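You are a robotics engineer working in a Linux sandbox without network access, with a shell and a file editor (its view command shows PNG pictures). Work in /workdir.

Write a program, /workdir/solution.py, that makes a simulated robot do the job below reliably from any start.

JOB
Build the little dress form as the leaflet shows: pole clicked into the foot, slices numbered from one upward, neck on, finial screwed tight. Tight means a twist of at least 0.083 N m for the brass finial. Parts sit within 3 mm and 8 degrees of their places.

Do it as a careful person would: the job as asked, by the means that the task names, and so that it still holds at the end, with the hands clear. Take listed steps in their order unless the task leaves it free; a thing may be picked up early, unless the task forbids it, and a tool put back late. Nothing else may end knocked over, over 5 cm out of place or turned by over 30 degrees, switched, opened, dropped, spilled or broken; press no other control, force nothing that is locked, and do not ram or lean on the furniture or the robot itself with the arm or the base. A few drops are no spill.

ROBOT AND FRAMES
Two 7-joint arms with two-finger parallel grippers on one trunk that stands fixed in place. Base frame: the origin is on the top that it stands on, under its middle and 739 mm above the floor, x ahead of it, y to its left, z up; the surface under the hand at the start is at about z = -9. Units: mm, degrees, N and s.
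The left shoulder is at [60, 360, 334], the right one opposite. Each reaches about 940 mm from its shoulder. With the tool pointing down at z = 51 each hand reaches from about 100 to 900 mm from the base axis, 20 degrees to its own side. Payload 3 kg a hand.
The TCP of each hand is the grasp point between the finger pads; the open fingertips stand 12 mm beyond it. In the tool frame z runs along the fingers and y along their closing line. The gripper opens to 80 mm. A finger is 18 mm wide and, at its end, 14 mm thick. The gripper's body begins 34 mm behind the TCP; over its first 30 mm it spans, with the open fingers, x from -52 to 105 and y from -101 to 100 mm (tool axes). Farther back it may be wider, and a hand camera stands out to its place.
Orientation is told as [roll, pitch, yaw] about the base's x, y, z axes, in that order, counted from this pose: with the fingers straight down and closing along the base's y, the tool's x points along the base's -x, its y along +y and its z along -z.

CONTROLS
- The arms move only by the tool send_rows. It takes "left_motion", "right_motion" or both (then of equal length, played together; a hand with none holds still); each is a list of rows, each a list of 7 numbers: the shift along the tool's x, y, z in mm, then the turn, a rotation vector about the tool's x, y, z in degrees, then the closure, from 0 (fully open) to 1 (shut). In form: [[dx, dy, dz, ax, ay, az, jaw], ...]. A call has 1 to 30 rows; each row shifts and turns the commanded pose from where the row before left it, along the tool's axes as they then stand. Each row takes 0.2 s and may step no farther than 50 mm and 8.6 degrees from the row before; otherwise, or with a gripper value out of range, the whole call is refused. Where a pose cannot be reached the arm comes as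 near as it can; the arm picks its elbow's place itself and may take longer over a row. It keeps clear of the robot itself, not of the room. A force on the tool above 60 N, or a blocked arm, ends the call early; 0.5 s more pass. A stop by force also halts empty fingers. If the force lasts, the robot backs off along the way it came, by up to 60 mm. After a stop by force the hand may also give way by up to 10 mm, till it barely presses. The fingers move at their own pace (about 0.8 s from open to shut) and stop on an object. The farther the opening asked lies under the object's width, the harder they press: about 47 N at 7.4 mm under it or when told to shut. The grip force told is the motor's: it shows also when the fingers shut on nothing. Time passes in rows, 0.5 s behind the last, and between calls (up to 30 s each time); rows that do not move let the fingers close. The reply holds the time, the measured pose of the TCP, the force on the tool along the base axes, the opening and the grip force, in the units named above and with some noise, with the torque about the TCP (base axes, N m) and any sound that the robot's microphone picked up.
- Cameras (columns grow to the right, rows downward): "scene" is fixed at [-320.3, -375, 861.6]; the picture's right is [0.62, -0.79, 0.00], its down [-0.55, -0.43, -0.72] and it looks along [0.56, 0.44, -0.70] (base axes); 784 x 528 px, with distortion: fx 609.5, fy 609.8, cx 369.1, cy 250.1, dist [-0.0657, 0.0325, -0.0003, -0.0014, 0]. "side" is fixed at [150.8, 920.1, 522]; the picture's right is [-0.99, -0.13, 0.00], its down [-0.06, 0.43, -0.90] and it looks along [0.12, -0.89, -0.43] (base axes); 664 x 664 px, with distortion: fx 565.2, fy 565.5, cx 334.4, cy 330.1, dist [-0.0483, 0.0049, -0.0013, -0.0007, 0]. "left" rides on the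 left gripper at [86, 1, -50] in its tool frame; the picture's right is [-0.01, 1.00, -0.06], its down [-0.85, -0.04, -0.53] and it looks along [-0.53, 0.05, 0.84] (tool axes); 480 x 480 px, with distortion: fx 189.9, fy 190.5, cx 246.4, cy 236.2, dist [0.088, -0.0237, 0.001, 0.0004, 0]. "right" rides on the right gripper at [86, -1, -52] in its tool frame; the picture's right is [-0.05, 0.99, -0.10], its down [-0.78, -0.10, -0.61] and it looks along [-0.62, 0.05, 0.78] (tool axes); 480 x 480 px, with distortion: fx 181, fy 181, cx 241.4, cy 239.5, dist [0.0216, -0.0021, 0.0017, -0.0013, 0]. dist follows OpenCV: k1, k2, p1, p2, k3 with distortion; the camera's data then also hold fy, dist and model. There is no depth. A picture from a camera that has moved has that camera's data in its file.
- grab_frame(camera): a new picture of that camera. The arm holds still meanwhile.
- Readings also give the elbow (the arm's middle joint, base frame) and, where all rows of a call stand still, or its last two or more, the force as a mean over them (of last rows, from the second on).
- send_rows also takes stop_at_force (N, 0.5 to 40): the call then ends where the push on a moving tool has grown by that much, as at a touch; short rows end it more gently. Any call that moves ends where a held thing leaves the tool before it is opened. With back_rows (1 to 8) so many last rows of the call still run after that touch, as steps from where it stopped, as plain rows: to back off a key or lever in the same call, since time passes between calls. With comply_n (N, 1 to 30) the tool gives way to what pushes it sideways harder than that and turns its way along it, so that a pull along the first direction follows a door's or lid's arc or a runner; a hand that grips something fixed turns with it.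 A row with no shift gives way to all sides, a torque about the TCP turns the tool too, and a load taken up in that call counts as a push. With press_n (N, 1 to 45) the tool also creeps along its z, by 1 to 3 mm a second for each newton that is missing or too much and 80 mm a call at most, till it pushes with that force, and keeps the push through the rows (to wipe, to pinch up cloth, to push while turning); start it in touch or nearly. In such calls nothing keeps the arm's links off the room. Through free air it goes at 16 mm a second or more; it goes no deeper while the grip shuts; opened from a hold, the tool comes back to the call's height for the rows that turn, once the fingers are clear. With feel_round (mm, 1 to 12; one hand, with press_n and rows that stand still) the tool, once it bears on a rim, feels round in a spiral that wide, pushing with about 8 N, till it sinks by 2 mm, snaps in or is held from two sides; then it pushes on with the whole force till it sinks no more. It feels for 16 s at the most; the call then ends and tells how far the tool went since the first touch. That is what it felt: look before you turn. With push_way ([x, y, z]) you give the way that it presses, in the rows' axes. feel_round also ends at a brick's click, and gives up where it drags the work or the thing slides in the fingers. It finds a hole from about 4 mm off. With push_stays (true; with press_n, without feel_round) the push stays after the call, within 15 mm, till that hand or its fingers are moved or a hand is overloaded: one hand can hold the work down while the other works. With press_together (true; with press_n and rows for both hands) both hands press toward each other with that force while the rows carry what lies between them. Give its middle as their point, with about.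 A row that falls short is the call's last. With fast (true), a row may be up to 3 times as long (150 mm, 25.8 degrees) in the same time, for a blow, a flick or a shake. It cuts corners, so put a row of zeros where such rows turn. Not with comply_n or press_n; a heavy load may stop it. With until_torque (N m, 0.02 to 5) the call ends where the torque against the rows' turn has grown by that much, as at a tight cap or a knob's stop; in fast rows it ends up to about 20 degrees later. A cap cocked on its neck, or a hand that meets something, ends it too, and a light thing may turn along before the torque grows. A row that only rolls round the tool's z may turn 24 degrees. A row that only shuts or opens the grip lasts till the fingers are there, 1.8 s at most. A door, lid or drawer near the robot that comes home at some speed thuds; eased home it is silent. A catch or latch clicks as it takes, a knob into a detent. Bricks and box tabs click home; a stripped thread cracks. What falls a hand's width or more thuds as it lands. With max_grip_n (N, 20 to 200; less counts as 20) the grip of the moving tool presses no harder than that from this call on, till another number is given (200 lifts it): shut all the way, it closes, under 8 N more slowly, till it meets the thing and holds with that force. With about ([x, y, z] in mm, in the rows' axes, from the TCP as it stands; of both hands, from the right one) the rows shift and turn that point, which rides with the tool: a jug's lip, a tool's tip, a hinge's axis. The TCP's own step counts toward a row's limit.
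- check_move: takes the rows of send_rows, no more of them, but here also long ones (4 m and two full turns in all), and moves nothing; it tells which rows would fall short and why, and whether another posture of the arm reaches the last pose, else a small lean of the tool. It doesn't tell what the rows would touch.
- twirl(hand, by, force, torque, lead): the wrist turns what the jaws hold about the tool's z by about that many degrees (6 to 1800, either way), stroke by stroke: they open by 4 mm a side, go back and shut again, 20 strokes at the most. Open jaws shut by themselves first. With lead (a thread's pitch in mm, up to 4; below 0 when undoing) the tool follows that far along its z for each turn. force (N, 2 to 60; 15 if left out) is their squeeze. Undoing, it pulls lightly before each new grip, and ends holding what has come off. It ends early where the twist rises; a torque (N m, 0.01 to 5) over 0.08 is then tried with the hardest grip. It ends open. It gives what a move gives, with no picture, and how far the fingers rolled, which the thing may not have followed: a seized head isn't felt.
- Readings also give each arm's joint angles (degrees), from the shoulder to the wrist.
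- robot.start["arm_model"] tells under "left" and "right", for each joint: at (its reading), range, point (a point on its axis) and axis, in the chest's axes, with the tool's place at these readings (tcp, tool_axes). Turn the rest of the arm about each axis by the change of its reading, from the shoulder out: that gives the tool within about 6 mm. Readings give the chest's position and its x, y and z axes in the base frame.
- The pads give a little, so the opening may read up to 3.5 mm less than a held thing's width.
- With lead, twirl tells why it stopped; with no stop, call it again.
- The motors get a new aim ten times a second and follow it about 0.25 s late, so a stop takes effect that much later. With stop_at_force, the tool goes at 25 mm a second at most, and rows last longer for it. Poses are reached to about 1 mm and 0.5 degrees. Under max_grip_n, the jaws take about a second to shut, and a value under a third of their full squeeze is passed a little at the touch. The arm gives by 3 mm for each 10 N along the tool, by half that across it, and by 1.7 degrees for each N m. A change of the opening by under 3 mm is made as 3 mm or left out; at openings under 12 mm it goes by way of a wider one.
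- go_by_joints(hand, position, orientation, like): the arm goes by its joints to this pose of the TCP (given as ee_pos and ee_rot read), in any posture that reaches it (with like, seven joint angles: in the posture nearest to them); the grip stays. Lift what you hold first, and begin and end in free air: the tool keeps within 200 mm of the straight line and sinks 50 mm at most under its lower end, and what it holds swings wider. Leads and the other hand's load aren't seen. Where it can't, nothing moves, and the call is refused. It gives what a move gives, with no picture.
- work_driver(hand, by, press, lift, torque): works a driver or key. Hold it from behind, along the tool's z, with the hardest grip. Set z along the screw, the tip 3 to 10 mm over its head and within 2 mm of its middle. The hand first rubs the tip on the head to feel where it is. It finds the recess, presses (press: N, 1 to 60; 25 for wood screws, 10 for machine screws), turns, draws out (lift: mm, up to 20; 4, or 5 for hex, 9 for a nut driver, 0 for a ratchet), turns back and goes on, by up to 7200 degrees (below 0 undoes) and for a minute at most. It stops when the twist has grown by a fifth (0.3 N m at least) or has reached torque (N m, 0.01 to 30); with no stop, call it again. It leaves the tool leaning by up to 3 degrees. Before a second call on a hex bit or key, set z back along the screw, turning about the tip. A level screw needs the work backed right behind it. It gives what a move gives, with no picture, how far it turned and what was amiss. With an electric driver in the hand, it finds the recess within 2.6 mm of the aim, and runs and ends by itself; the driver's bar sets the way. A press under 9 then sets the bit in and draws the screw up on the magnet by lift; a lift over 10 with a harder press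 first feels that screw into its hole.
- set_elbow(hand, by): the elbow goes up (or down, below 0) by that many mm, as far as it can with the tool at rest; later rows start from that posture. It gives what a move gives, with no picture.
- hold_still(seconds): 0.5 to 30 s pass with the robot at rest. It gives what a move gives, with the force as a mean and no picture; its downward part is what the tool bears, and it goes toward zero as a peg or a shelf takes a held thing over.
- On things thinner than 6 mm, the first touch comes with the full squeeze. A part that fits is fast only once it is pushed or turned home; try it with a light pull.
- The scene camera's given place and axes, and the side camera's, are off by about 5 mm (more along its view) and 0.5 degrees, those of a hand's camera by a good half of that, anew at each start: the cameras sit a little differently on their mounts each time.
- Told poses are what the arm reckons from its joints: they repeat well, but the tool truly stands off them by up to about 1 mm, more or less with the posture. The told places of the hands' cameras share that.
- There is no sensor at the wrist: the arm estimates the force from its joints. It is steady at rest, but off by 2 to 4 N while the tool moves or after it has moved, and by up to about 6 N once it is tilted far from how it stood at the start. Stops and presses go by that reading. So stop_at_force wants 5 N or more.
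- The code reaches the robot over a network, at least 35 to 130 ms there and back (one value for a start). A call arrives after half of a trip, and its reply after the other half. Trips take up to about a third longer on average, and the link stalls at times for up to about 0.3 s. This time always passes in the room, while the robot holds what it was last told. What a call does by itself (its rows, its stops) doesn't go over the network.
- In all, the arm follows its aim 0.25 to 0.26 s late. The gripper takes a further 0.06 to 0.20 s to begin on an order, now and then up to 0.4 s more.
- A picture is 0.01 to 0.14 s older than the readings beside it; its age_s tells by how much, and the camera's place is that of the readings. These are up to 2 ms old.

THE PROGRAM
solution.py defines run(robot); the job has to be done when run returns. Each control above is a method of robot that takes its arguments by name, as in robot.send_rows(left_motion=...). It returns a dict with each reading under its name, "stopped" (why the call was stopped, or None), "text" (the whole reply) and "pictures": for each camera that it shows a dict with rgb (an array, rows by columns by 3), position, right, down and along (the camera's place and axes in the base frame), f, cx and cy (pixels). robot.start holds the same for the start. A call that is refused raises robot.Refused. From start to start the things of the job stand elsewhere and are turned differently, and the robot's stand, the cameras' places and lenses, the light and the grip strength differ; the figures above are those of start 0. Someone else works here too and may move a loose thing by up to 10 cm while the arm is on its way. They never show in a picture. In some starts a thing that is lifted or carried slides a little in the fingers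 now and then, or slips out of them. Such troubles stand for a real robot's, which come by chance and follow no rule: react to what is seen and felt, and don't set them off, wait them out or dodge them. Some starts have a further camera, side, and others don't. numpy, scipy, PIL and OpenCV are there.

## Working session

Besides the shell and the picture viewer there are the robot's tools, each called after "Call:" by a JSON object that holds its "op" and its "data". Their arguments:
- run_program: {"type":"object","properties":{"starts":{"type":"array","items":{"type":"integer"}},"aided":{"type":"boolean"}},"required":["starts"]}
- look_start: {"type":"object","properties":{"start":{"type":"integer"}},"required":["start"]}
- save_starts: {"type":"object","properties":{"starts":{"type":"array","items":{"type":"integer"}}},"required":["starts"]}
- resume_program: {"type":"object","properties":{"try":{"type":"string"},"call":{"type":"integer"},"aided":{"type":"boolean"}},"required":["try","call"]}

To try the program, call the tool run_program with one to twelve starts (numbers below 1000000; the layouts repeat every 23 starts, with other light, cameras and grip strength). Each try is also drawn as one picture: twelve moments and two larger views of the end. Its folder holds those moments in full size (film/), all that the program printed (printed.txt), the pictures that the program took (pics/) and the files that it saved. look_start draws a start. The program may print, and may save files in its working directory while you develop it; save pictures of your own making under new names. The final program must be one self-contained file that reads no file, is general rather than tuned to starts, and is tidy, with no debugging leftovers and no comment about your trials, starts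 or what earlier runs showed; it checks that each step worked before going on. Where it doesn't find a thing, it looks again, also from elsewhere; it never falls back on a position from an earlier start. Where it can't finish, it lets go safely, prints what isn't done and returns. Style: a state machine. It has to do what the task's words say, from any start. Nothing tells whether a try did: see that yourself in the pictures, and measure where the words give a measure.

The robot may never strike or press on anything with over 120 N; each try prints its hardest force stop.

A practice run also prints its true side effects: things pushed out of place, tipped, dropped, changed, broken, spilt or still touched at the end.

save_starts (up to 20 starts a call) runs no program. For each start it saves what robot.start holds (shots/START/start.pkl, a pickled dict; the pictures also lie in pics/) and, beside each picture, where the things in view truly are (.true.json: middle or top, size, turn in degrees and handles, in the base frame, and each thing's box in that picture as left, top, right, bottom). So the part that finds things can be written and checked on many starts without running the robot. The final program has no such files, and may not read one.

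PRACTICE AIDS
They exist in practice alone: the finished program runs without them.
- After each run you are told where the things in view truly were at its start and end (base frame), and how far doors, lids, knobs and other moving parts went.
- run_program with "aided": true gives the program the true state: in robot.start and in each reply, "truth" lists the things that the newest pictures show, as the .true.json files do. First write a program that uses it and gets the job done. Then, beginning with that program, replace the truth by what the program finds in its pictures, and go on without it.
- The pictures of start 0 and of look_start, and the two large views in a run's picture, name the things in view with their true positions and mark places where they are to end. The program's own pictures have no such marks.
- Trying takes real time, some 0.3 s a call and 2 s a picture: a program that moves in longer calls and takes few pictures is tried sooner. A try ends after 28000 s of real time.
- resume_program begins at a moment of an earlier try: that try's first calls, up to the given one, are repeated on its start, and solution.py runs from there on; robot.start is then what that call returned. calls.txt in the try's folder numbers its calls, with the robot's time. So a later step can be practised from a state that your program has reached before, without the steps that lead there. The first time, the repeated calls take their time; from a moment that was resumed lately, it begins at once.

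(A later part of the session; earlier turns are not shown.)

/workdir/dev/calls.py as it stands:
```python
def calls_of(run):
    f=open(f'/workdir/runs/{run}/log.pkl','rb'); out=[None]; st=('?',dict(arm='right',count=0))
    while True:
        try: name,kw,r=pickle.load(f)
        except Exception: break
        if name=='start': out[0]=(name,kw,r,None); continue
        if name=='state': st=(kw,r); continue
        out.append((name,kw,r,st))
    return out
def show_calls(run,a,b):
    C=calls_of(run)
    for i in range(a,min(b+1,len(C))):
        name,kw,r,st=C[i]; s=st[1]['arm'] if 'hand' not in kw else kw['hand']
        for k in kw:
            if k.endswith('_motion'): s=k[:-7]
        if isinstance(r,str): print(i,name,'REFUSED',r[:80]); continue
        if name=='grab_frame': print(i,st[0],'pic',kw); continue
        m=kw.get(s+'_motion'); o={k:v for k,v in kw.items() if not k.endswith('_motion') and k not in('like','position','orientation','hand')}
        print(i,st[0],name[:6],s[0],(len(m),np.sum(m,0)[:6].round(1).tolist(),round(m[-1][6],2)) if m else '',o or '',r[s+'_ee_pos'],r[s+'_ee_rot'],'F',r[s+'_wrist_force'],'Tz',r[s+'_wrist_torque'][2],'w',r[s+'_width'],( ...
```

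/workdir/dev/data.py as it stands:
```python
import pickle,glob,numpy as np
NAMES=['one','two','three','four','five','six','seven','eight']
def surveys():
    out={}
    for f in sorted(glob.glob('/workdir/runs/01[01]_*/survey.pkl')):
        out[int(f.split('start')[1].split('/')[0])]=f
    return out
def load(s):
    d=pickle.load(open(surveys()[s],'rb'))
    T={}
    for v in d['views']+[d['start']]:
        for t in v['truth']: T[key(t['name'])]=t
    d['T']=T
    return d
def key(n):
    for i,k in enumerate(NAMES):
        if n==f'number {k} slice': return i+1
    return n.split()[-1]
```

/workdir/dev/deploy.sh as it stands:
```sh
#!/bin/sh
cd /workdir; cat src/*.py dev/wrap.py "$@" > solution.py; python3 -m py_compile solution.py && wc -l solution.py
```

View /workdir/runs/089_start1173/film.png

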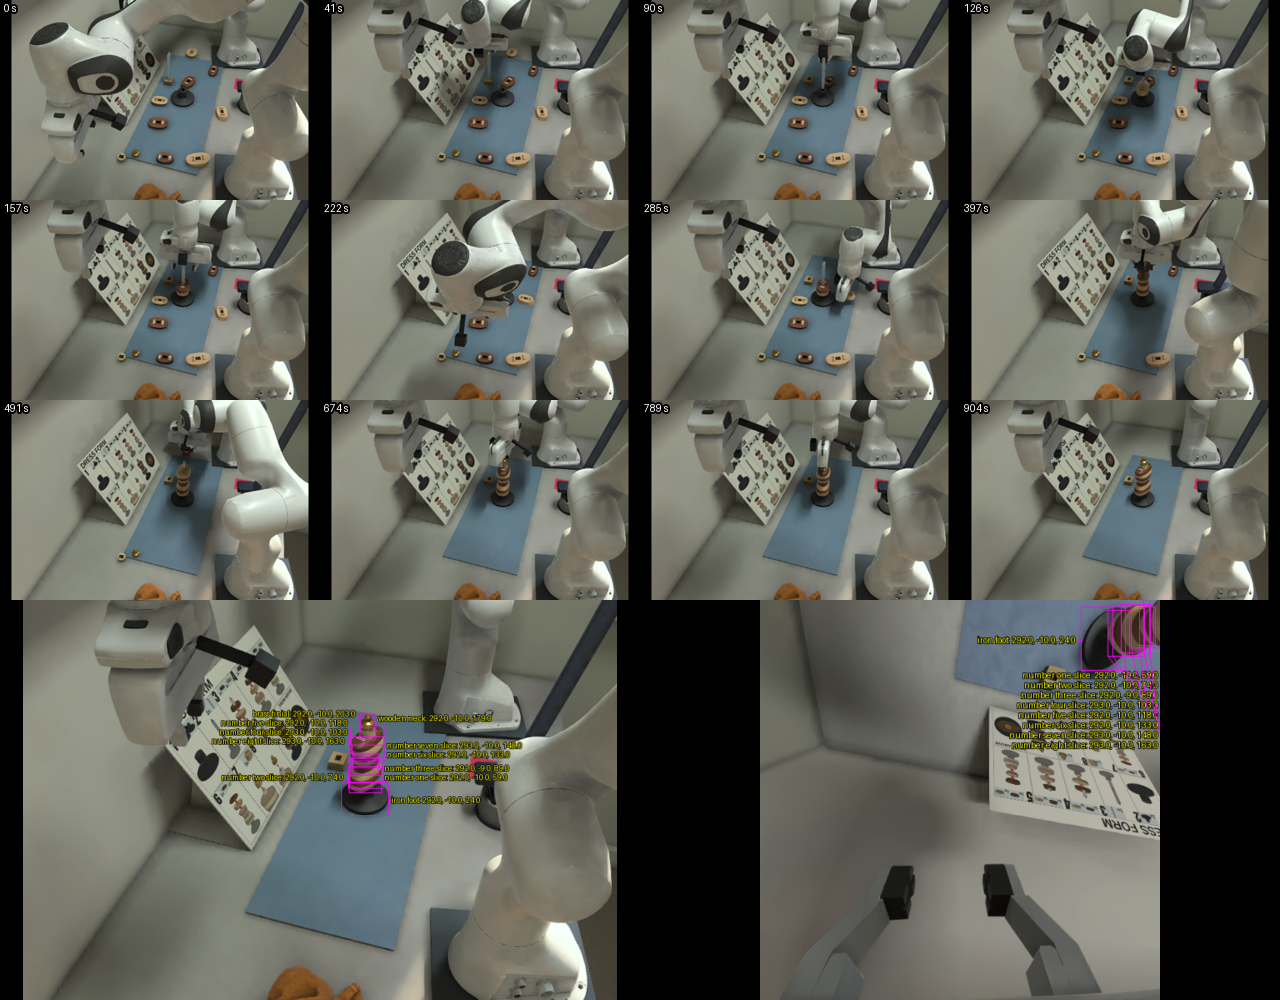

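```bash
cd /workdir && cat src/60_job.py
```

```text
# ---------------------------------------------------------------- the job

class State(Enum):
    SURVEY = auto()    # look the bench over and find everything on it
    FETCH = auto()     # take up the next part
    DRAG = auto()      # draw it into the open, if the fingers cannot get round it
    SET_DOWN = auto()  # lay it on a free spot, so that it can be taken better
    LINE_UP = auto()   # bring it over the form
    LOWER = auto()     # put it into the foot, over the pole or onto the stud
    REGRIP = auto()    # take a new hold of the pole or the finial where it stands on the form
    CLICK = auto()     # push the pole home
    SCREW = auto()     # run the finial down its thread by one stroke
    TIGHTEN = auto()   # twist it on, and feel whether it is tight
    INSPECT = auto()   # let go, and see that the part sits in its place
    RECOVER = auto()   # get the hand free after a step went wrong
    LEAVE = auto()     # let go and take the hands away
    DONE = auto()


FASTENING = {"pole": State.CLICK, "finial": State.SCREW}

# Slices that narrow upward by so many mm a side squeeze out of a hard grip on their sides, or even out of a light one.
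TAPERED, STEEP = 2.5, 6.0

# Where the left hand looks from, as position and roll, pitch and yaw; the right hand mirrors it.
OUTLOOKS = np.array([(400, 300, 250, 0, 0, 60), (340, 60, 240, 0, 20, 0), (380, 300, 240, 0, -20, -90),
                     (380, 40, 230, 0, 35, -90), (340, 140, 250, 0, 15, -180)], float)
FAR_OUTLOOKS = np.array([(220, 150, 200, 0, 35, 0), (210, 110, 190, 0, 20, 50), (480, 430, 230, 0, 25, -90),
                         (300, 480, 220, 0, 30, 0)], float)


class Builder:
    """The state machine. Each state's method does its step, checks it, and names the next state."""

    PATIENCE = 18  # setbacks with one part
    TIGHT = 0.083  # N m
    DOUBT, CROSSTALK = 0.03, 0.06  # how far a feel of the twist may be off, in N m and in N m for each N of sideways push

    def __init__(self, robot):
        self.link = Link(robot)
        self.arms = [Arm(side, self.link) for side in ("left", "right")]
        self.room = Room([arm.chain.shoulder for arm in self.arms])
        for arm, other in zip(self.arms, self.arms[::-1]):
            arm.room, arm.other = self.room, other
        self.count = self.surveys = 0
        self.setbacks = self.slips = self.balks = 0  # with the present part
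        self.twists = []       # the least twist that the finial can have had, stroke by stroke
        self.tried = []        # the grips used on the present part
        self.fastened = set()  # the parts that were felt to be fast
        self.way = None        # the tool's poses from over the form down onto it
        self.axis = DOWN       # the finial's pose in the tool's frame while it is turned

    @property
    def part(self):
        return ORDER[self.count]

    @property
    def form(self):
        return self.room.things["form"]

    @property
    def slippery(self):
        """Whether the present part, lying face up, is best taken by its bottom edge."""
        return taper(self.part) > (TAPERED if self.slips else STEEP)

    def run(self, state=State.SURVEY):
        while state is not State.DONE:
            try:
                if self.setbacks > self.PATIENCE and state is not State.RECOVER:
                    state = State.LEAVE
                state = getattr(self, state.name.lower())()
            except (Trouble, self.link.robot.Refused, ArithmeticError, LookupError, ValueError, cv2.error) as trouble:
                print(f"{state.name}: {trouble}")
                self.setbacks += 1
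                state = {State.LEAVE: State.DONE, State.RECOVER: State.LEAVE}.get(state, State.RECOVER)
        left = ORDER[self.count:]
        print("Not done: " + ", ".join(map(title, left)) if left else "The dress form is built.")

    def next_part(self):
        self.count, self.tried = self.count + 1, []
        self.setbacks = self.slips = self.balks = 0
        self.form.shape = form_shape(self.count)
        return State.FETCH if self.count < len(ORDER) else State.LEAVE

    def tour(self, outlooks):
        """Pictures of the bench from both hands, from somewhat other places each time."""
        chance, views = np.random.default_rng(self.surveys), []
        for arm in (self.arm, self.arm.other):
            arm.other.stow()
            if not arm.held:
                arm.set_jaws(80)
            for outlook in outlooks + bool(self.surveys) * chance.uniform(-1, 1, outlooks.shape) * [50, 50, 10, 0, 5, 20]:
                outlook = outlook * [1, arm.outward, 1, 1, 1, arm.outward]
                T = tool_pose(outlook[:3] + 30 * UP * bool(self.surveys), outlook[3:])
                q, gaps, _ = arm.postures([[T]])
                if gaps[0] > 10:
                    arm.travel(T, q[0, 0])
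                    views.append(arm.look(arm.held))
        self.surveys += 1
        return views

    def survey(self):
        if not self.surveys:
            for arm in self.arms:
                arm.rise(max(0, 380 - arm.aim[2, 3]))
        views = self.tour(OUTLOOKS)
        take_stock(views, self.room, self.count)
        body = self.room.things.pop(self.part, None)
        if self.arm.held:
            return State.LINE_UP
        if not (body and body.upright):  # what looks like a tumbled part may be something else
            height = find_mounted(self.part, best_views(views, self.form.world(SEATS[self.part] * UP), 5), self.form)
            if height < 12 and self.part in FASTENING.keys() - self.fastened:
                return State.REGRIP
            if height < 3:
                return self.next_part()
        if body is None and self.part not in FASTENING:
            body = find_perched(self.part, views, self.room)
        if body is None and self.part != "pole":
            body = find_stray(self.part, views + self.tour(FAR_OUTLOOKS), self.room)
        if body is None:
            raise Trouble(f"{title(self.part)} is neither in its place nor to be seen elsewhere")
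        self.room.things[self.part] = body
        return State.FETCH

    def holds(self, body):
        """The kinds of hold for a part, the surest first. One that has just been used twice in vain comes last."""
        holds = [Hold.SIDES, Hold.SNUG] + [Hold.WALL] * (body.name in SLICES)
        if self.slippery and body.upright:
            holds = [Hold.LOW, Hold.WALL, *holds[:2]] if taper(body.name) > STEEP else [Hold.LOW, *holds]
        return sorted(holds, key=lambda hold: [grip.hold for grip in self.tried[-2:]] == [hold] * 2)

    def fetch(self):
        body = self.room.things.get(self.part)
        if body is None:
            return State.SURVEY
        grip = next(filter(None, (choose_grip(self.arms, self.room, body, hold, self.tried) for hold in self.holds(body))), None)
        if grip is None or self.balks > 1:
            return State.DRAG
        self.arm = arm = grip.arm
        arm.other.stow()
        arm.set_jaws(grip.opening)
        arm.travel(way_down(grip.tool(body))[0], grip.q)
        if not recognise(body, arm.look(), self.room.others(body.name), spread(2, 0.3, 0.5, 3)):
            raise Trouble(f"{title(body.name)} is not where it was")
        free, lifted, down = way_down(grip.tool(body))
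        self.tried.append(grip)
        self.balks += 1
        if arm.clearance(arm.chain.follow([arm.q], [down])[0], grip.opening, [body.name])[0] < -3:
            raise Trouble(f"the {arm.side} arm has no room to come down to {title(body.name)}")
        touch = 4.5 * (grip.hold is Hold.WALL)  # a fingertip goes on till it bears in the hole
        if (arm.slide(lifted) or arm.ease_down(moved(down, -touch * UP))) and arm.T[2, 3] > down[2, 3] + 2.5:
            raise Trouble(f"the hand was stopped on the way down to {title(body.name)}")
        self.balks = 0
        gentle = taper(body.name) * body.T[2, 2] > TAPERED and grip.hold in (Hold.SIDES, Hold.SNUG)
        if not arm.clasp(min(body.breadth, grip.opening - 4) - 11, arm.LIGHT if gentle else arm.HARD):
            raise Trouble(f"the fingers missed {title(body.name)}")
        arm.held = body.at(inv(arm.T) @ body.T)
        if arm.slide(lifted, 10) or arm.slide(free) or not arm.gripping:
            self.slips += 1
            raise Trouble(f"{title(body.name)} did not come up")
        del self.room.things[body.name]
        self.check_load()
        return State.LINE_UP

    def drag(self):
        body, self.balks = self.room.things[self.part], 0
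        arm, q, (free, lifted, down, goal) = choose_drag(self.arms, self.room, body)
        self.arm, shift = arm, (goal - down)[:3, 3]
        arm.other.stow()
        arm.set_jaws(0, arm.LIGHT)
        arm.travel(free, q)
        if arm.slide(lifted) or not arm.ease_down(moved(down, -7 * UP)) or not arm.touches(body):
            raise Trouble(f"the fingertips did not come down on {title(body.name)}")
        arm.slide(moved(arm.aim, shift), 3, press_n=9, push_way=(-arm.aim[2, :3]).tolist())
        arm.aim = arm.T
        body.T = moved(body.T, (arm.T - down)[:3, 3] * [1, 1, 0])
        self.setbacks += 1
        return State.RECOVER

    def check_load(self):
        """Sees how the part lies in the fingers, and gives the view."""
        view = self.arm.look()
        held = study_load(self.arm.held, view) if self.arm.gripping else None
        if held is None:
            raise Trouble(f"{title(self.part)} is not in the fingers as it should be")
        self.arm.held = held
        return view

    def line_up(self):
        arm = self.arm
        arm.other.stow()
        ways = mount_ways(arm, self.form, arm.held)
        q, gaps, costs = arm.postures(ways, opening=arm.release)
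        costs = strain(gaps, costs) + np.abs(q[:, 0] - arm.q).max(1) / 100
        if np.isinf(costs.min()) or not can_mount(arm.held):
            return State.SET_DOWN
        k = costs.argmin()
        arm.travel(ways[k][0], q[k, 0])
        view = self.check_load()
        if not study_form(self.form, self.count, view, [arm.held.at(view.tool @ arm.held.T), *self.room.others("form")]):
            self.setbacks += 1
            return State.SURVEY
        self.way = mount_ways(arm, self.form, arm.held)[k]
        if turn_between(ways[k][1], self.way[1]) > 12:
            self.setbacks += 1
            return State.LINE_UP
        if arm.slide(moved(self.way[1], 12 * UP)):
            raise Trouble(f"{title(self.part)} did not get over the form")
        return State.LOWER

    def lower(self):
        """Where the part comes down on a rim, it is lifted a little and tried at spots round about."""
        arm, (_, entry, deep), depth = self.arm, self.way, -1
        rim, inside, beyond = {"pole": (0, 14, 3), "finial": (0, 1, 3)}.get(self.part, (TIP - SHOULDER, 20, 0))
        self.link.sounds = ""
        ring = apply(pose(angles=(0, 0, 30 * self.setbacks)), disc(0.8 + 0.6 * (self.setbacks % 2), 0, 5))
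        for shift in np.vstack([np.zeros((2, 3)), ring]):
            arm.slide_exactly(moved(entry, shift + (3 - depth) * UP))
            arm.slide(moved(deep, shift - beyond * UP), 3, stop_at_force=7)
            depth = entry[2, 3] - arm.T[2, 3]
            if DEBUG: print("   lowered %.1f" % depth, shift[:2], "off", (arm.T @ arm.held.T - entry @ arm.held.T)[:2, 3])
            if not arm.gripping or depth < rim - 4:
                break
            if depth > inside:
                self.axis = arm.held.T
                awry = self.part == "pole" and (tilt_of(arm.T) > 12 or not 135 < arm.held.T[2, 3] / arm.held.scale < 150)
                return State.REGRIP if awry else FASTENING.get(self.part, State.INSPECT)
            arm.rise(3)
        raise Trouble(f"{title(self.part)} did not go onto the form")

    def regrip(self):
        arm, name = self.arm, self.part
        point = self.form.world((SHOULDER + (14.5 if name == "finial" else -15)) * UP)
        if arm.held:
            arm.let_go()
            arm.slide(arm.aim @ pose(-30 * UP))
        if norm(arm.T[:3, 3] - point) < 20 and tilt_of(arm.T) < 6:
            arm.roll(-arm.roll_room(-1), 20)
        else:
            ways = [[tool_pose(point + rise * UP, (0, 0, yaw)) for rise in (50, 0)] for yaw in range(0, 360, 30)]
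            arm.other.stow()
            _, k, q = cheapest(arm, ways, np.zeros(len(ways)), 44)
            if k is None:
                self.arm = arm.other
                raise Trouble(f"no room for the {arm.side} hand over the form")
            arm.set_jaws(44)
            arm.travel(ways[k][0], q)
        tool = tool_pose(point, (0, 0, yaw_of(arm.aim @ DOWN)))
        if arm.slide(tool, 5, stop_at_force=7):
            raise Trouble(f"the fingers met something on the way to {title(name)}")
        if not arm.clasp(0, 30 if name == "finial" and len(self.twists) < 20 else arm.HARD):
            raise Trouble(f"the fingers missed {title(name)}")
        self.axis = DOWN
        return FASTENING[name]

    def click(self):
        arm, rest = self.arm, self.arm.aim
        arm.held = None
        while "snap" not in self.link.sounds and arm.aim[2, 3] > rest[2, 3] - 35:
            missing = 54 - arm.reading("wrist_force")[2]
            if missing < 3 or arm.rise(-min(6, missing / 4), 2):
                break
        pushed = arm.reading("wrist_force")[2]
        arm.slide(moved(rest, (arm.T[2, 3] - rest[2, 3]) * UP), 5)
        if "snap" not in self.link.sounds and pushed < 48:
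            raise Trouble("the pole did not click")
        self.fastened.add("pole")
        return State.INSPECT

    def screw(self):
        """A finial that has just felt tight is turned slowly and not far, lest the foot turn along with it."""
        arm = self.arm
        step, stroke = (3, 15) if self.twists and self.twists[-1] > self.TIGHT else (8, 240)
        arm.held = None
        arm.rise(-2)
        arm.roll(min(arm.roll_room(1) - 10, stroke), step, self.axis, until_torque=0.2)
        return State.TIGHTEN

    def tighten(self):
        """The twist on the finial is the torque that goes when the fingers open. It has to be felt twice."""
        arm = self.arm
        arm.rise(arm.T[2, 3] - arm.aim[2, 3])
        arm.roll(8, 2, self.axis)
        force, torque = arm.reading("wrist_force"), arm.reading("wrist_torque")
        arm.set_jaws(arm.width + 12)
        doubt = self.DOUBT + self.CROSSTALK * norm((force - arm.reading("wrist_force"))[:2])
        self.twists.append((torque - arm.reading("wrist_torque"))[2] - doubt)
        if DEBUG: print("   twist %.2f/%.2f" % (self.twists[-1] + doubt, doubt), arm.reading("wrist_force"), arm.T[:3, 3], arm.q[6])
        if sum(twist > self.TIGHT for twist in self.twists[-4:]) > 1:
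            print(f"The finial has taken a twist of at least {sorted(self.twists[-4:])[-2]:.2f} N m.")
            self.fastened.add("finial")
            return State.INSPECT
        if not len(self.twists) % 25:
            self.setbacks += 3
            raise Trouble("the finial does not get tight")
        arm.rise(6)
        return State.REGRIP

    def inspect(self):
        arm, form = self.arm, self.form
        arm.let_go()
        low, height = arm.aim, form.world((TIP + (50 if self.part == "finial" else 34)) * UP)[2] - arm.aim[2, 3]
        if arm.rise(height, 5, stop_at_force=9):  # the part clings to a finger, and the form would come up with it
            arm.slide(low, 5)
            arm.set_jaws(80)
            arm.rise(height, 5)
        if find_mounted(self.part, [arm.look()], form) > 3:
            raise Trouble(f"{title(self.part)} is not to be seen in its place")
        return self.next_part()

    def set_down(self):
        arm = self.arm
        tool, q = choose_rest(arm, self.room, self.slippery and arm.held.T[2, 2] < 0)
        free, lifted, down = way_down(tool)
        arm.travel(free, q)
        if not arm.slide(lifted, 5, stop_at_force=7):
            arm.ease_down(down)
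        body = arm.held.at(down @ arm.held.T)
        arm.let_go()
        arm.slide(moved(lifted, max(0, arm.T[2, 3] - down[2, 3]) * UP))
        arm.slide(free)
        self.setbacks += 1
        return self.refind(body.at(pose([*body.T[:2, 3], self.room.board[2, 3]], (0, 0, yaw_of(body.T)))))

    def refind(self, body):
        """Looks whether a part lies about where the hand left it."""
        view = self.arm.look()
        if body.name in SLICES:
            body.T = read_marks(view, [body.name], body.T, body.scale, 30, span(60, 5))[body.name][1]
            settle(body, [view], self.room)
        if not recognise(body, view, self.room.others(body.name), spread(3, 0.3, 0.5, 5)):
            return State.SURVEY
        self.room.things[body.name] = body
        return State.FETCH

    def recover(self):
        arm = self.arm
        self.link.call("hold_still", seconds=1)
        if arm.held and arm.gripping:
            self.room.things.pop(self.part, None)
            arm.withdraw(45)
            return State.LINE_UP if self.setbacks % 3 else State.SET_DOWN
        arm.let_go()
        arm.withdraw(40)
        arm.set_jaws(70)
        body = self.room.things.get(self.part)
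        return self.refind(body.at(body.T)) if body and self.setbacks % 4 else State.SURVEY

    def leave(self):
        arm = self.arm
        if arm.held and arm.gripping:
            try:
                self.set_down()
            except Trouble:
                arm.rise(self.room.board[2, 3] - arm.held.at(arm.T @ arm.held.T).outline[:, 2].min(), 5, stop_at_force=6)
        arm.let_go()
        arm.withdraw(40)
        arm.stow()
        arm.other.stow()
        return State.DONE


def run(robot):
    Builder(robot).run()
```

```bash
cd /workdir && ls runs/089_start1171; grep -n -i "force\b\|stopped" runs/089_start1171/calls.txt | cut -c1-260 | head -30; echo; tail -32 runs/089_start1173/calls.txt | cut -c1-260; echo; tail -32 runs/089_start1179/calls.txt | cut -c1-260
```

```text
calls.txt
film
film.png
pics
printed.txt
solution.py

501 863.7 s send_rows
502 864.8 s send_rows
503 866.4 s send_rows
504 867.6 s send_rows
505 868.5 s send_rows
506 869.6 s send_rows
507 870.4 s send_rows
508 871.9 s send_rows
509 873.3 s send_rows
510 874.1 s send_rows
511 875.0 s send_rows
512 876.0 s send_rows
513 877.8 s send_rows
514 879.0 s send_rows
515 879.9 s send_rows
516 880.8 s send_rows
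517 881.6 s send_rows
518 883.1 s send_rows
519 884.5 s send_rows
520 885.3 s send_rows
521 886.4 s send_rows
522 888.2 s send_rows
523 889.4 s send_rows
524 890.3 s send_rows
525 891.2 s send_rows
526 892.0 s send_rows
527 893.5 s send_rows
528 894.9 s send_rows
529 897.5 s send_rows
530 897.6 s grab_frame
531 898.9 s send_rows
532 903.8 s go_by_joints

366 621.0 s send_rows
367 623.2 s send_rows
368 624.4 s send_rows
369 625.2 s send_rows
370 632.5 s send_rows
371 633.2 s send_rows
372 634.6 s send_rows
373 636.0 s send_rows
374 636.8 s send_rows
375 639.4 s send_rows
376 640.4 s send_rows
377 642.5 s send_rows
378 643.8 s send_rows
379 644.6 s send_rows
380 645.6 s send_rows
381 646.4 s send_rows
382 647.8 s send_rows
383 649.2 s send_rows
384 650.0 s send_rows
385 650.8 s send_rows
386 651.8 s send_rows
387 653.9 s send_rows
388 655.1 s send_rows
389 655.9 s send_rows
390 656.9 s send_rows
391 657.7 s send_rows
392 659.1 s send_rows
393 660.4 s send_rows
394 662.8 s send_rows
395 662.9 s grab_frame
396 663.9 s send_rows
397 668.7 s go_by_joints
```

```bash
cd /workdir && dev/deploy.sh; cat src/40_kinematics.py | head -330
```

```text
2187 solution.py
# ---------------------------------------------------------------- arm model

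DOWN = np.diag([-1.0, 1.0, -1.0, 1.0])


def tool_pose(position, angles=(0, 0, 0)):
    return pose(position, angles) @ DOWN


def balls(*groups):
    """Rows of x, y, z and radius from pairs of points and their radius."""
    return np.vstack([np.c_[np.atleast_2d(points), np.full(len(np.atleast_2d(points)), radius)]
                      for points, radius in groups])


def finger_balls(opening):
    half = opening / 2
    one = balls((corners([-7, 0, 7], [half + 2, half + 12], [10, 3, -4]), 2),
                (corners([-5, 5], [half + 10], [-12]), 7), (corners([0], [half + 15], [-25]), 12))
    return np.vstack([one, one * [1, -1, 1, 1]])


def palm_balls(camera):
    return balls((corners([-10, 10], np.linspace(-79, 79, 9), [-56, -82]), 22),
                 (corners([-9, 9], [-91, -70, 70, 91], [-44]), 10),
                 (corners([-36], [0], [-51, -75]), 17), (corners([0], [0], [-115, -140]), 47),
                 (corners([0], [-55, 55], [-125]), 35),
                 (row_of([36, 0, -76], camera, 4), 10), (camera + [5, 0, -6], 19))


HAND_ROUGH = balls((corners([0], [-60, 0, 60], [-70, -120]), 52), (corners([0], [-35, 35], [-15]), 32), ([80, 0, -60], 32))
ROBOT_GAP = 10.0


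class Chain:
    """The joints and links of one arm. Joint angles are in degrees, one posture to a row."""

    def __init__(self, model, chest):
        self.rest = np.array(model["at"], float)
        self.low, self.high = np.array(model["range"], float).T
        self.points = apply(chest, np.array(model["point"], float))
        axes = np.array(model["axis"], float) @ chest[:3, :3].T
        self.axes = axes / norm(axes, axis=1)[:, None]
        tool = pose(model["tcp"])
        tool[:3, :3] = Rotation.from_matrix(np.transpose(model["tool_axes"])).as_matrix()
        self.tool = chest @ tool
        self.shoulder = self.points[0]
        self.sense = np.sign(self.axes[0, 2])
        self.skin = self.link_balls()

    def link_balls(self):
        """Balls that cover each link at the rest posture, from the shoulder to the wrist."""
        shoulder, _, upper, elbow, wrist, _, _ = self.points
        up, across, along, hinge, ahead, inward, _ = self.axes * self.sense
        neck = self.tool[:3, 3] - 207 * self.tool[:3, 2]
        return [
            balls((row_of(shoulder - 190 * up, shoulder - 90 * up, 3), 60),
                  (row_of(shoulder - 72 * across, shoulder + 72 * across, 5), 57)),
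            balls((row_of(shoulder + 70 * along, upper - 110 * along, 4), 60)),
            balls((upper - 65 * along, 58), (row_of(elbow - 55 * hinge, elbow + 55 * hinge, 3), 57)),
            balls((row_of(wrist - 330 * ahead, wrist - 280 * ahead, 2), 58)),
            balls((row_of(wrist - 230 * ahead, wrist - 185 * ahead + 15 * inward, 2), 56),
                  (row_of(wrist - 140 * ahead + 50 * inward, wrist - 45 * ahead + 85 * inward, 4), 42),
                  (row_of(wrist + 35 * inward, wrist + 75 * inward, 2), 56)),
            balls((row_of(wrist, neck, 3), 53), (neck - 35 * self.tool[:3, 2], 50))]

    def links(self, q):
        """How each link has moved from the rest posture."""
        T, out = np.eye(4), []
        for point, axis, turn in zip(self.points, self.axes, np.radians(q - self.rest).T):
            step = np.tile(np.eye(4), (len(q), 1, 1))
            step[:, :3, :3] = Rotation.from_rotvec(turn[:, None] * axis).as_matrix()
            step[:, :3, 3] = point - step[:, :3, :3] @ point
            T = T @ step
            out.append(T)
        return np.stack(out, 1)

    def forward(self, q):
        return self.links(q)[:, 6] @ self.tool

    def cover(self, q, hand):
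        """The balls of the links and the hand for each posture: their middles, radii and link numbers."""
        links = self.links(q)
        links[:, 6] = links[:, 6] @ self.tool
        groups = [*self.skin, hand]
        middles = [apply_each(links[:, k], group[:, :3]) for k, group in enumerate(groups)]
        numbers = np.concatenate([np.full(len(group), k) for k, group in enumerate(groups)])
        return np.concatenate(middles, 1), np.vstack(groups)[:, 3], numbers

    def follow(self, q, goals, free=slice(None), rounds=6):
        """The postures that the free joints reach from given ones with the least motion, as they do in rows.

        Also tells how many degrees each keeps from the joints' limits; that is below zero where the tool misses its goal.
        """
        q, goals = np.array(q, float), np.asarray(goals)
        for _ in range(rounds):
            links = self.links(q)
            tool = links[:, 6] @ self.tool
            turn = Rotation.from_matrix(goals[:, :3, :3] @ tool[:, :3, :3].transpose(0, 2, 1)).as_rotvec()
            miss = np.c_[goals[:, :3, 3] - tool[:, :3, 3], 300 * turn]
            axes = np.einsum("nkij,kj->nki", links[:, :, :3, :3], self.axes)
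            points = np.einsum("nkij,kj->nki", links[:, :, :3, :3], self.points) + links[:, :, :3, 3]
            J = np.concatenate([np.cross(axes, tool[:, None, :3, 3] - points), 300 * axes], 2)[:, free]
            step = np.degrees(np.linalg.solve(J @ J.transpose(0, 2, 1) + 30 * np.eye(J.shape[1]), J @ miss[..., None]))[..., 0]
            q[:, free] += step / np.maximum(1, np.abs(step).max(1) / 25)[:, None]
        spare = np.minimum(q - self.low, self.high - q).min(1)
        return q, np.where(norm(miss, axis=1) < 0.5, spare, -90)

    def solve(self, goals, swivel=0.0):
        """Elbow-up postures for tool poses, and how many degrees each keeps from the joints' limits."""
        goals = np.asarray(goals)
        out = goals[:, :2, 3] - self.shoulder[:2]
        bearing = np.degrees(np.arctan2(out[:, 1], out[:, 0]))
        yaw = np.degrees(np.arctan2(-goals[:, 0, 1], goals[:, 1, 1]))
        q = np.tile([0.0, 10, 0, 130, 0, 45, 0], (len(goals), 1))
        q[:, 0], q[:, 2], q[:, 6] = self.sense * bearing - swivel, swivel, self.sense * wrap(bearing - yaw)
        free = [0, 1, 3, 4, 5, 6]
        q, _ = self.follow(q, goals, free, 11)
        middle = (self.low[6] + self.high[6]) / 2
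        q[:, 6] = middle + wrap(q[:, 6] - middle)
        return self.follow(q, goals, free, 1)
```

Call:
{"op": "run_program", "data": {"starts": [1171,1173,1179]}}

```text
start 1171: the program ran to its end; ended at 706 s after 413 calls; force stops 0; side effects: none; picture: runs/090_start1171/film.png
truly, at the start (base frame, mm): iron foot middle [371.0, -68.0, 26.0], turned 104.0 degrees; number one slice middle [334.0, 67.0, 6.0], turned 55.0 degrees; number two slice middle [307.0, -381.0, 6.0], turned -5.0 degrees; number three slice middle [197.0, -57.0, 5.0], turned 54.0 degrees; number four slice middle [271.0, 243.0, 6.0], turned -95.0 degrees; number five slice middle [450.0, 61.0, 6.0], turned -16.0 degrees; number six slice middle [370.0, -219.0, 6.0], turned 64.0 degrees; number seven slice middle [245.0, 91.0, 6.0], turned -84.0 degrees; number eight slice middle [503.0, -396.0, 6.0], turned -173.0 degrees; wooden neck middle [225.0, 175.0, 7.0], turned -157.0 degrees; flat pole middle [447.0, -177.0, 90.0], turned 91.0 degrees; brass finial middle [394.0, 246.0, 12.0], turned -33.0 degrees; leaflet middle [622.0, -44.0, 124.0], turned -85.0 degrees; blue work board middle [348.0, -73.0, 7.0], turned -87.0 degrees
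truly, at the end (base frame, mm): iron foot middle [371.0, -67.0, 26.0], turned 103.0 degrees; number one slice middle [370.0, -67.0, 63.0], turned 103.0 degrees; number two slice middle [371.0, -67.0, 79.0], turned 103.0 degrees; number three slice middle [371.0, -67.0, 94.0], turned 103.0 degrees; number four slice middle [371.0, -67.0, 110.0], turned 103.0 degrees; number five slice middle [371.0, -68.0, 126.0], turned -77.0 degrees; number six slice middle [371.0, -68.0, 142.0], turned 103.0 degrees; number seven slice middle [371.0, -68.0, 158.0], turned -77.0 degrees; number eight slice middle [371.0, -67.0, 174.0], turned -77.0 degrees; wooden neck middle [371.0, -67.0, 190.0], turned -77.0 degrees; flat pole middle [371.0, -67.0, 122.0], turned -77.0 degrees; brass finial middle [371.0, -67.0, 216.0], turned -1.0 degrees
FETCH: slice 2 is not where it was
The finial has taken a twist of at least 0.25 N m.
The dress form is built.

start 1173: the program ran to its end; ended at 799 s after 483 calls; force stops 0; side effects: none; picture: runs/090_start1173/film.png
truly, at the start (base frame, mm): iron foot middle [291.0, -13.0, 24.0], turned -95.0 degrees; number one slice middle [263.0, -360.0, 2.0], turned 82.0 degrees; number two slice middle [271.0, -119.0, 5.0], turned -117.0 degrees; number three slice middle [125.0, 56.0, -1.0], turned 97.0 degrees; number four slice middle [334.0, 298.0, 5.0], turned -1.0 degrees; number five slice middle [387.0, 18.0, 5.0], turned -6.0 degrees; number six slice middle [376.0, 141.0, 5.0], turned 179.0 degrees; number seven slice middle [219.0, 293.0, 5.0], turned -166.0 degrees; number eight slice middle [153.0, -220.0, 5.0], turned 77.0 degrees; wooden neck middle [485.0, 309.0, 3.0], turned -7.0 degrees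; flat pole middle [359.0, -116.0, 84.0], turned 79.0 degrees; brass finial middle [440.0, 288.0, 11.0], turned -16.0 degrees; leaflet middle [557.0, -68.0, 124.0], turned -102.0 degrees; orange t-shirt middle [359.0, 520.0, 22.0], its own corners (two of the hem, then the upper outer ends) [[366.0, 484.0, -2.0], [374.0, 510.0, -7.0], [453.0, 560.0, -8.0], [254.0, 512.0, -7.0]], the middle of its top edge [349.0, 566.0, -7.0], 21% lying open; blue work board middle [292.0, 2.0, 6.0], turned -101.0 degrees; red tape gun middle [331.0, 729.0, 20.0], turned 13.0 degrees
truly, at the end (base frame, mm): iron foot middle [292.0, -11.0, 24.0], turned -124.0 degrees; number one slice middle [292.0, -12.0, 59.0], turned 57.0 degrees; number two slice middle [292.0, -11.0, 74.0], turned -125.0 degrees; number three slice middle [292.0, -11.0, 89.0], turned 56.0 degrees; number four slice middle [292.0, -11.0, 103.0], turned -122.0 degrees; number five slice middle [292.0, -11.0, 118.0], turned 56.0 degrees; number six slice middle [292.0, -11.0, 133.0], turned 56.0 degrees; number seven slice middle [292.0, -11.0, 148.0], turned 56.0 degrees; number eight slice middle [292.0, -11.0, 163.0], turned 56.0 degrees; wooden neck middle [292.0, -12.0, 179.0], turned 56.0 degrees; flat pole middle [292.0, -11.0, 114.0], turned 56.0 degrees; brass finial middle [292.0, -11.0, 203.0], turned 42.0 degrees
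FETCH: slice 3 did not come up
FETCH: slice 3 did not come up
The finial has taken a twist of at least 0.17 N m.
The dress form is built.

start 1179: the program ran to its end; ended at 670 s after 413 calls; force stops 0; side effects: none; picture: runs/090_start1179/film.png
truly, at the start (base frame, mm): iron foot middle [285.0, -44.0, 24.0], turned 6.0 degrees; number one slice middle [168.0, -106.0, 4.0], turned 135.0 degrees; number two slice middle [183.0, 235.0, 3.0], turned 114.0 degrees; number three slice middle [180.0, -271.0, 4.0], turned -145.0 degrees; number four slice middle [441.0, 144.0, 4.0], turned 68.0 degrees; number five slice middle [426.0, 287.0, 4.0], turned -80.0 degrees; number six slice middle [328.0, 190.0, 4.0], turned -165.0 degrees; number seven slice middle [306.0, -177.0, 4.0], turned -150.0 degrees; number eight slice middle [392.0, -282.0, 4.0], turned -172.0 degrees; wooden neck middle [237.0, 116.0, 5.0], turned 178.0 degrees; flat pole middle [373.0, -117.0, 84.0], turned 82.0 degrees; brass finial middle [234.0, 314.0, 11.0], turned 73.0 degrees; leaflet middle [561.0, -38.0, 124.0], turned -98.0 degrees; blue work board middle [299.0, -3.0, 5.0], turned -98.0 degrees
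truly, at the end (base frame, mm): iron foot middle [283.0, -45.0, 24.0], turned -7.0 degrees; number one slice middle [283.0, -45.0, 58.0], turned 173.0 degrees; number two slice middle [283.0, -45.0, 73.0], turned -7.0 degrees; number three slice middle [282.0, -45.0, 88.0], turned 174.0 degrees; number four slice middle [283.0, -45.0, 103.0], turned -6.0 degrees; number five slice middle [283.0, -45.0, 118.0], turned 173.0 degrees; number six slice middle [283.0, -45.0, 133.0], turned 173.0 degrees; number seven slice middle [283.0, -45.0, 148.0], turned 174.0 degrees; number eight slice middle [283.0, -45.0, 163.0], turned -7.0 degrees; wooden neck middle [283.0, -45.0, 179.0], turned 174.0 degrees; flat pole middle [283.0, -45.0, 114.0], turned 173.0 degrees; brass finial middle [283.0, -45.0, 203.0], turned 114.0 degrees
The finial has taken a twist of at least 0.26 N m.
The dress form is built.
```

```bash
cd /workdir && cp dev/keep/final_w15a.py solution.py; for s in 1171 1173 1179; do echo $s; grep -n "twist" runs/090_start$s/log.txt | cut -c1-150; done; cat dev/vt.py | sed -n 1,200p | grep -n "def " 
```

```text
1171
220:   twist 0.05/0.13 [1.1 1.4 1.4] [369.8 -68.6 221.4] 85.6
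225:   twist -0.01/0.05 [1.1 0.2 0.1] [370.9 -67.3 216.2] 17.7
229:   twist 0.00/0.06 [-0.8 -0.5 -0.7] [371.4 -67.9 215.6] 64.6
233:   twist 0.01/0.04 [-0.7  1.5  0. ] [371.1 -67.3 216.1] 73.0
237:   twist -0.01/0.06 [-0.8 -0.8  1.9] [371.2 -67.5 215.8] 60.7
241:   twist -0.01/0.20 [ 1.1  0.  -0.3] [370.8 -67.9 216. ] 69.0
245:   twist -0.01/0.06 [ 0.5 -1.9  1.1] [370.9 -67.3 215.9] 77.8
249:   twist -0.05/0.30 [-0.1 -0.2  0.7] [370.6 -68.1 215.7] 66.0
253:   twist 0.00/0.07 [ 1.9 -1.2 -0.1] [371.1 -67.4 215.9] 74.0
257:   twist 0.05/0.16 [-0.8 -1.6  1.3] [370.9 -67.9 215.5] 62.7
262:   twist 0.34/0.09 [ 0.8 -0.3  0.5] [371.4 -67.  215.9] 41.6
267:   twist 0.82/0.06 [-0.3 -0.1  0.9] [370.7 -67.2 217. ] -165.0
268:The finial has taken a twist of at least 0.25 N m.
1173
239:   twist 0.00/0.15 [1.5 0.2 0.7] [291.6 -11.5 208.7] 86.8
243:   twist 0.01/0.23 [ 1.4 -0.9  1.6] [291.5 -11.3 203.3] 77.2
247:   twist -0.07/0.27 [ 0.9 -1.2  0.2] [291.6 -11.6 203.4] 66.1
251:   twist 0.01/0.14 [ 0.8 -0.5  1.3] [291.3 -11.1 204.2] 74.4
255:   twist 0.01/0.06 [ 1.7 -0.1  0.8] [291.8 -11.3 204.1] 62.6
259:   twist -0.01/0.04 [ 2.3 -1.5  0.7] [291.2 -11.2 204.4] 70.4
264:   twist 0.00/0.06 [-0.1  0.1  1.6] [291.8 -11.4 203.7] -18.3
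268:   twist -0.02/0.20 [ 0.6 -1.1  0.8] [291.6 -12.4 203.7] 68.2
272:   twist -0.02/0.23 [ 1.6 -0.8  0.4] [291.  -12.3 204.4] 75.7
276:   twist -0.01/0.14 [ 1.8 -1.   1.8] [291.  -12.2 204. ] 64.2
281:   twist 0.16/0.19 [ 0.7 -0.6  0.4] [291.2 -12.2 203.5] -36.2
286:   twist 0.22/0.05 [ 1.3 -0.9  2.2] [292.6 -11.3 204.9] -164.7
291:   twist 0.12/0.19 [-0.1 -0.7  1.5] [291.3 -12.4 204.1] -169.5
296:   twist 0.11/0.18 [ 1.5 -1.3 -0.7] [291.2 -12.  204.1] -161.3
301:   twist 0.33/0.05 [ 1.1 -0.9  0.1] [290.9 -12.  203.9] -155.8
302:The finial has taken a twist of at least 0.17 N m.
1179
212:   twist 0.03/0.04 [ 2.5 -0.6 -0.4] [285.  -44.8 208.4] 79.8
216:   twist 0.00/0.22 [ 0.9  0.3 -1.4] [284.2 -45.2 204.2] 69.4
220:   twist -0.01/0.14 [ 2.2  1.2 -0.6] [283.9 -45.2 204.7] 78.0
224:   twist -0.07/0.19 [ 0.5 -0.5 -0.1] [283.7 -45.5 203.8] 67.3
228:   twist 0.01/0.09 [ 1.6  0.3 -0.2] [283.2 -45.4 203.6] 75.6
232:   twist 0.01/0.06 [ 1.4 -0.2 -1. ] [284.3 -45.2 203.1] 64.0
236:   twist -0.02/0.05 [ 1.  -0.3 -1.1] [284.1 -45.1 203.4] 71.8
240:   twist 0.04/0.16 [ 2.  -0.7 -0.9] [283.6 -45.4 203.2] 61.3
245:   twist 0.30/0.04 [ 1.7  0.  -0.7] [283.7 -44.6 203.5] 24.5
250:   twist 0.33/0.06 [ 1.8 -0.2 -1.3] [283.5 -44.2 204.4] -155.3
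251:The finial has taken a twist of at least 0.26 N m.
5:def eyes_of(st): return {s:Eye(st['pictures'][s],tool_pose(st[s+'_ee_pos'],st[s+'_ee_rot'])) for s in ('left','right')}
6:def views_of(d,eyes=None):
9:def true_bodies(T):
18:def draw(view,bodies,centre=None,half=60,size=300,others=(),dots=True):
29:def near(view,b,size=300,**kw):
33:def save(ims,cols,name='a'):
36:def label(im,t):
38:def close(run='014_start35'):
41:def near_views(V,b,n=3):
44:def stock(V,verbose=False):
57:def report(s,room,q,T):
69:    def __init__(s,st): s.start=st
70:def layout_room(s):
80:def why(arm,q,opening):
88:def unpack(r):
91:def read_log(run):
107:def view_of(p,eye=None):
111:def thing_of(snap,k):
113:def held_of(snap): return Body(snap['held'][0],SHAPES[snap['held'][0]],snap['held'][1].copy(),snap['scale'])
114:def hs(b):
117:def tours(run):
124:def tour_views(S,after=False):
130:def new_room(): return Room([np.array([60,360,334.]),np.array([60,-360,334.])])
132:def clean_pics(run):
138:def clean_views(run,a=0,b=10,eyes=None):
```

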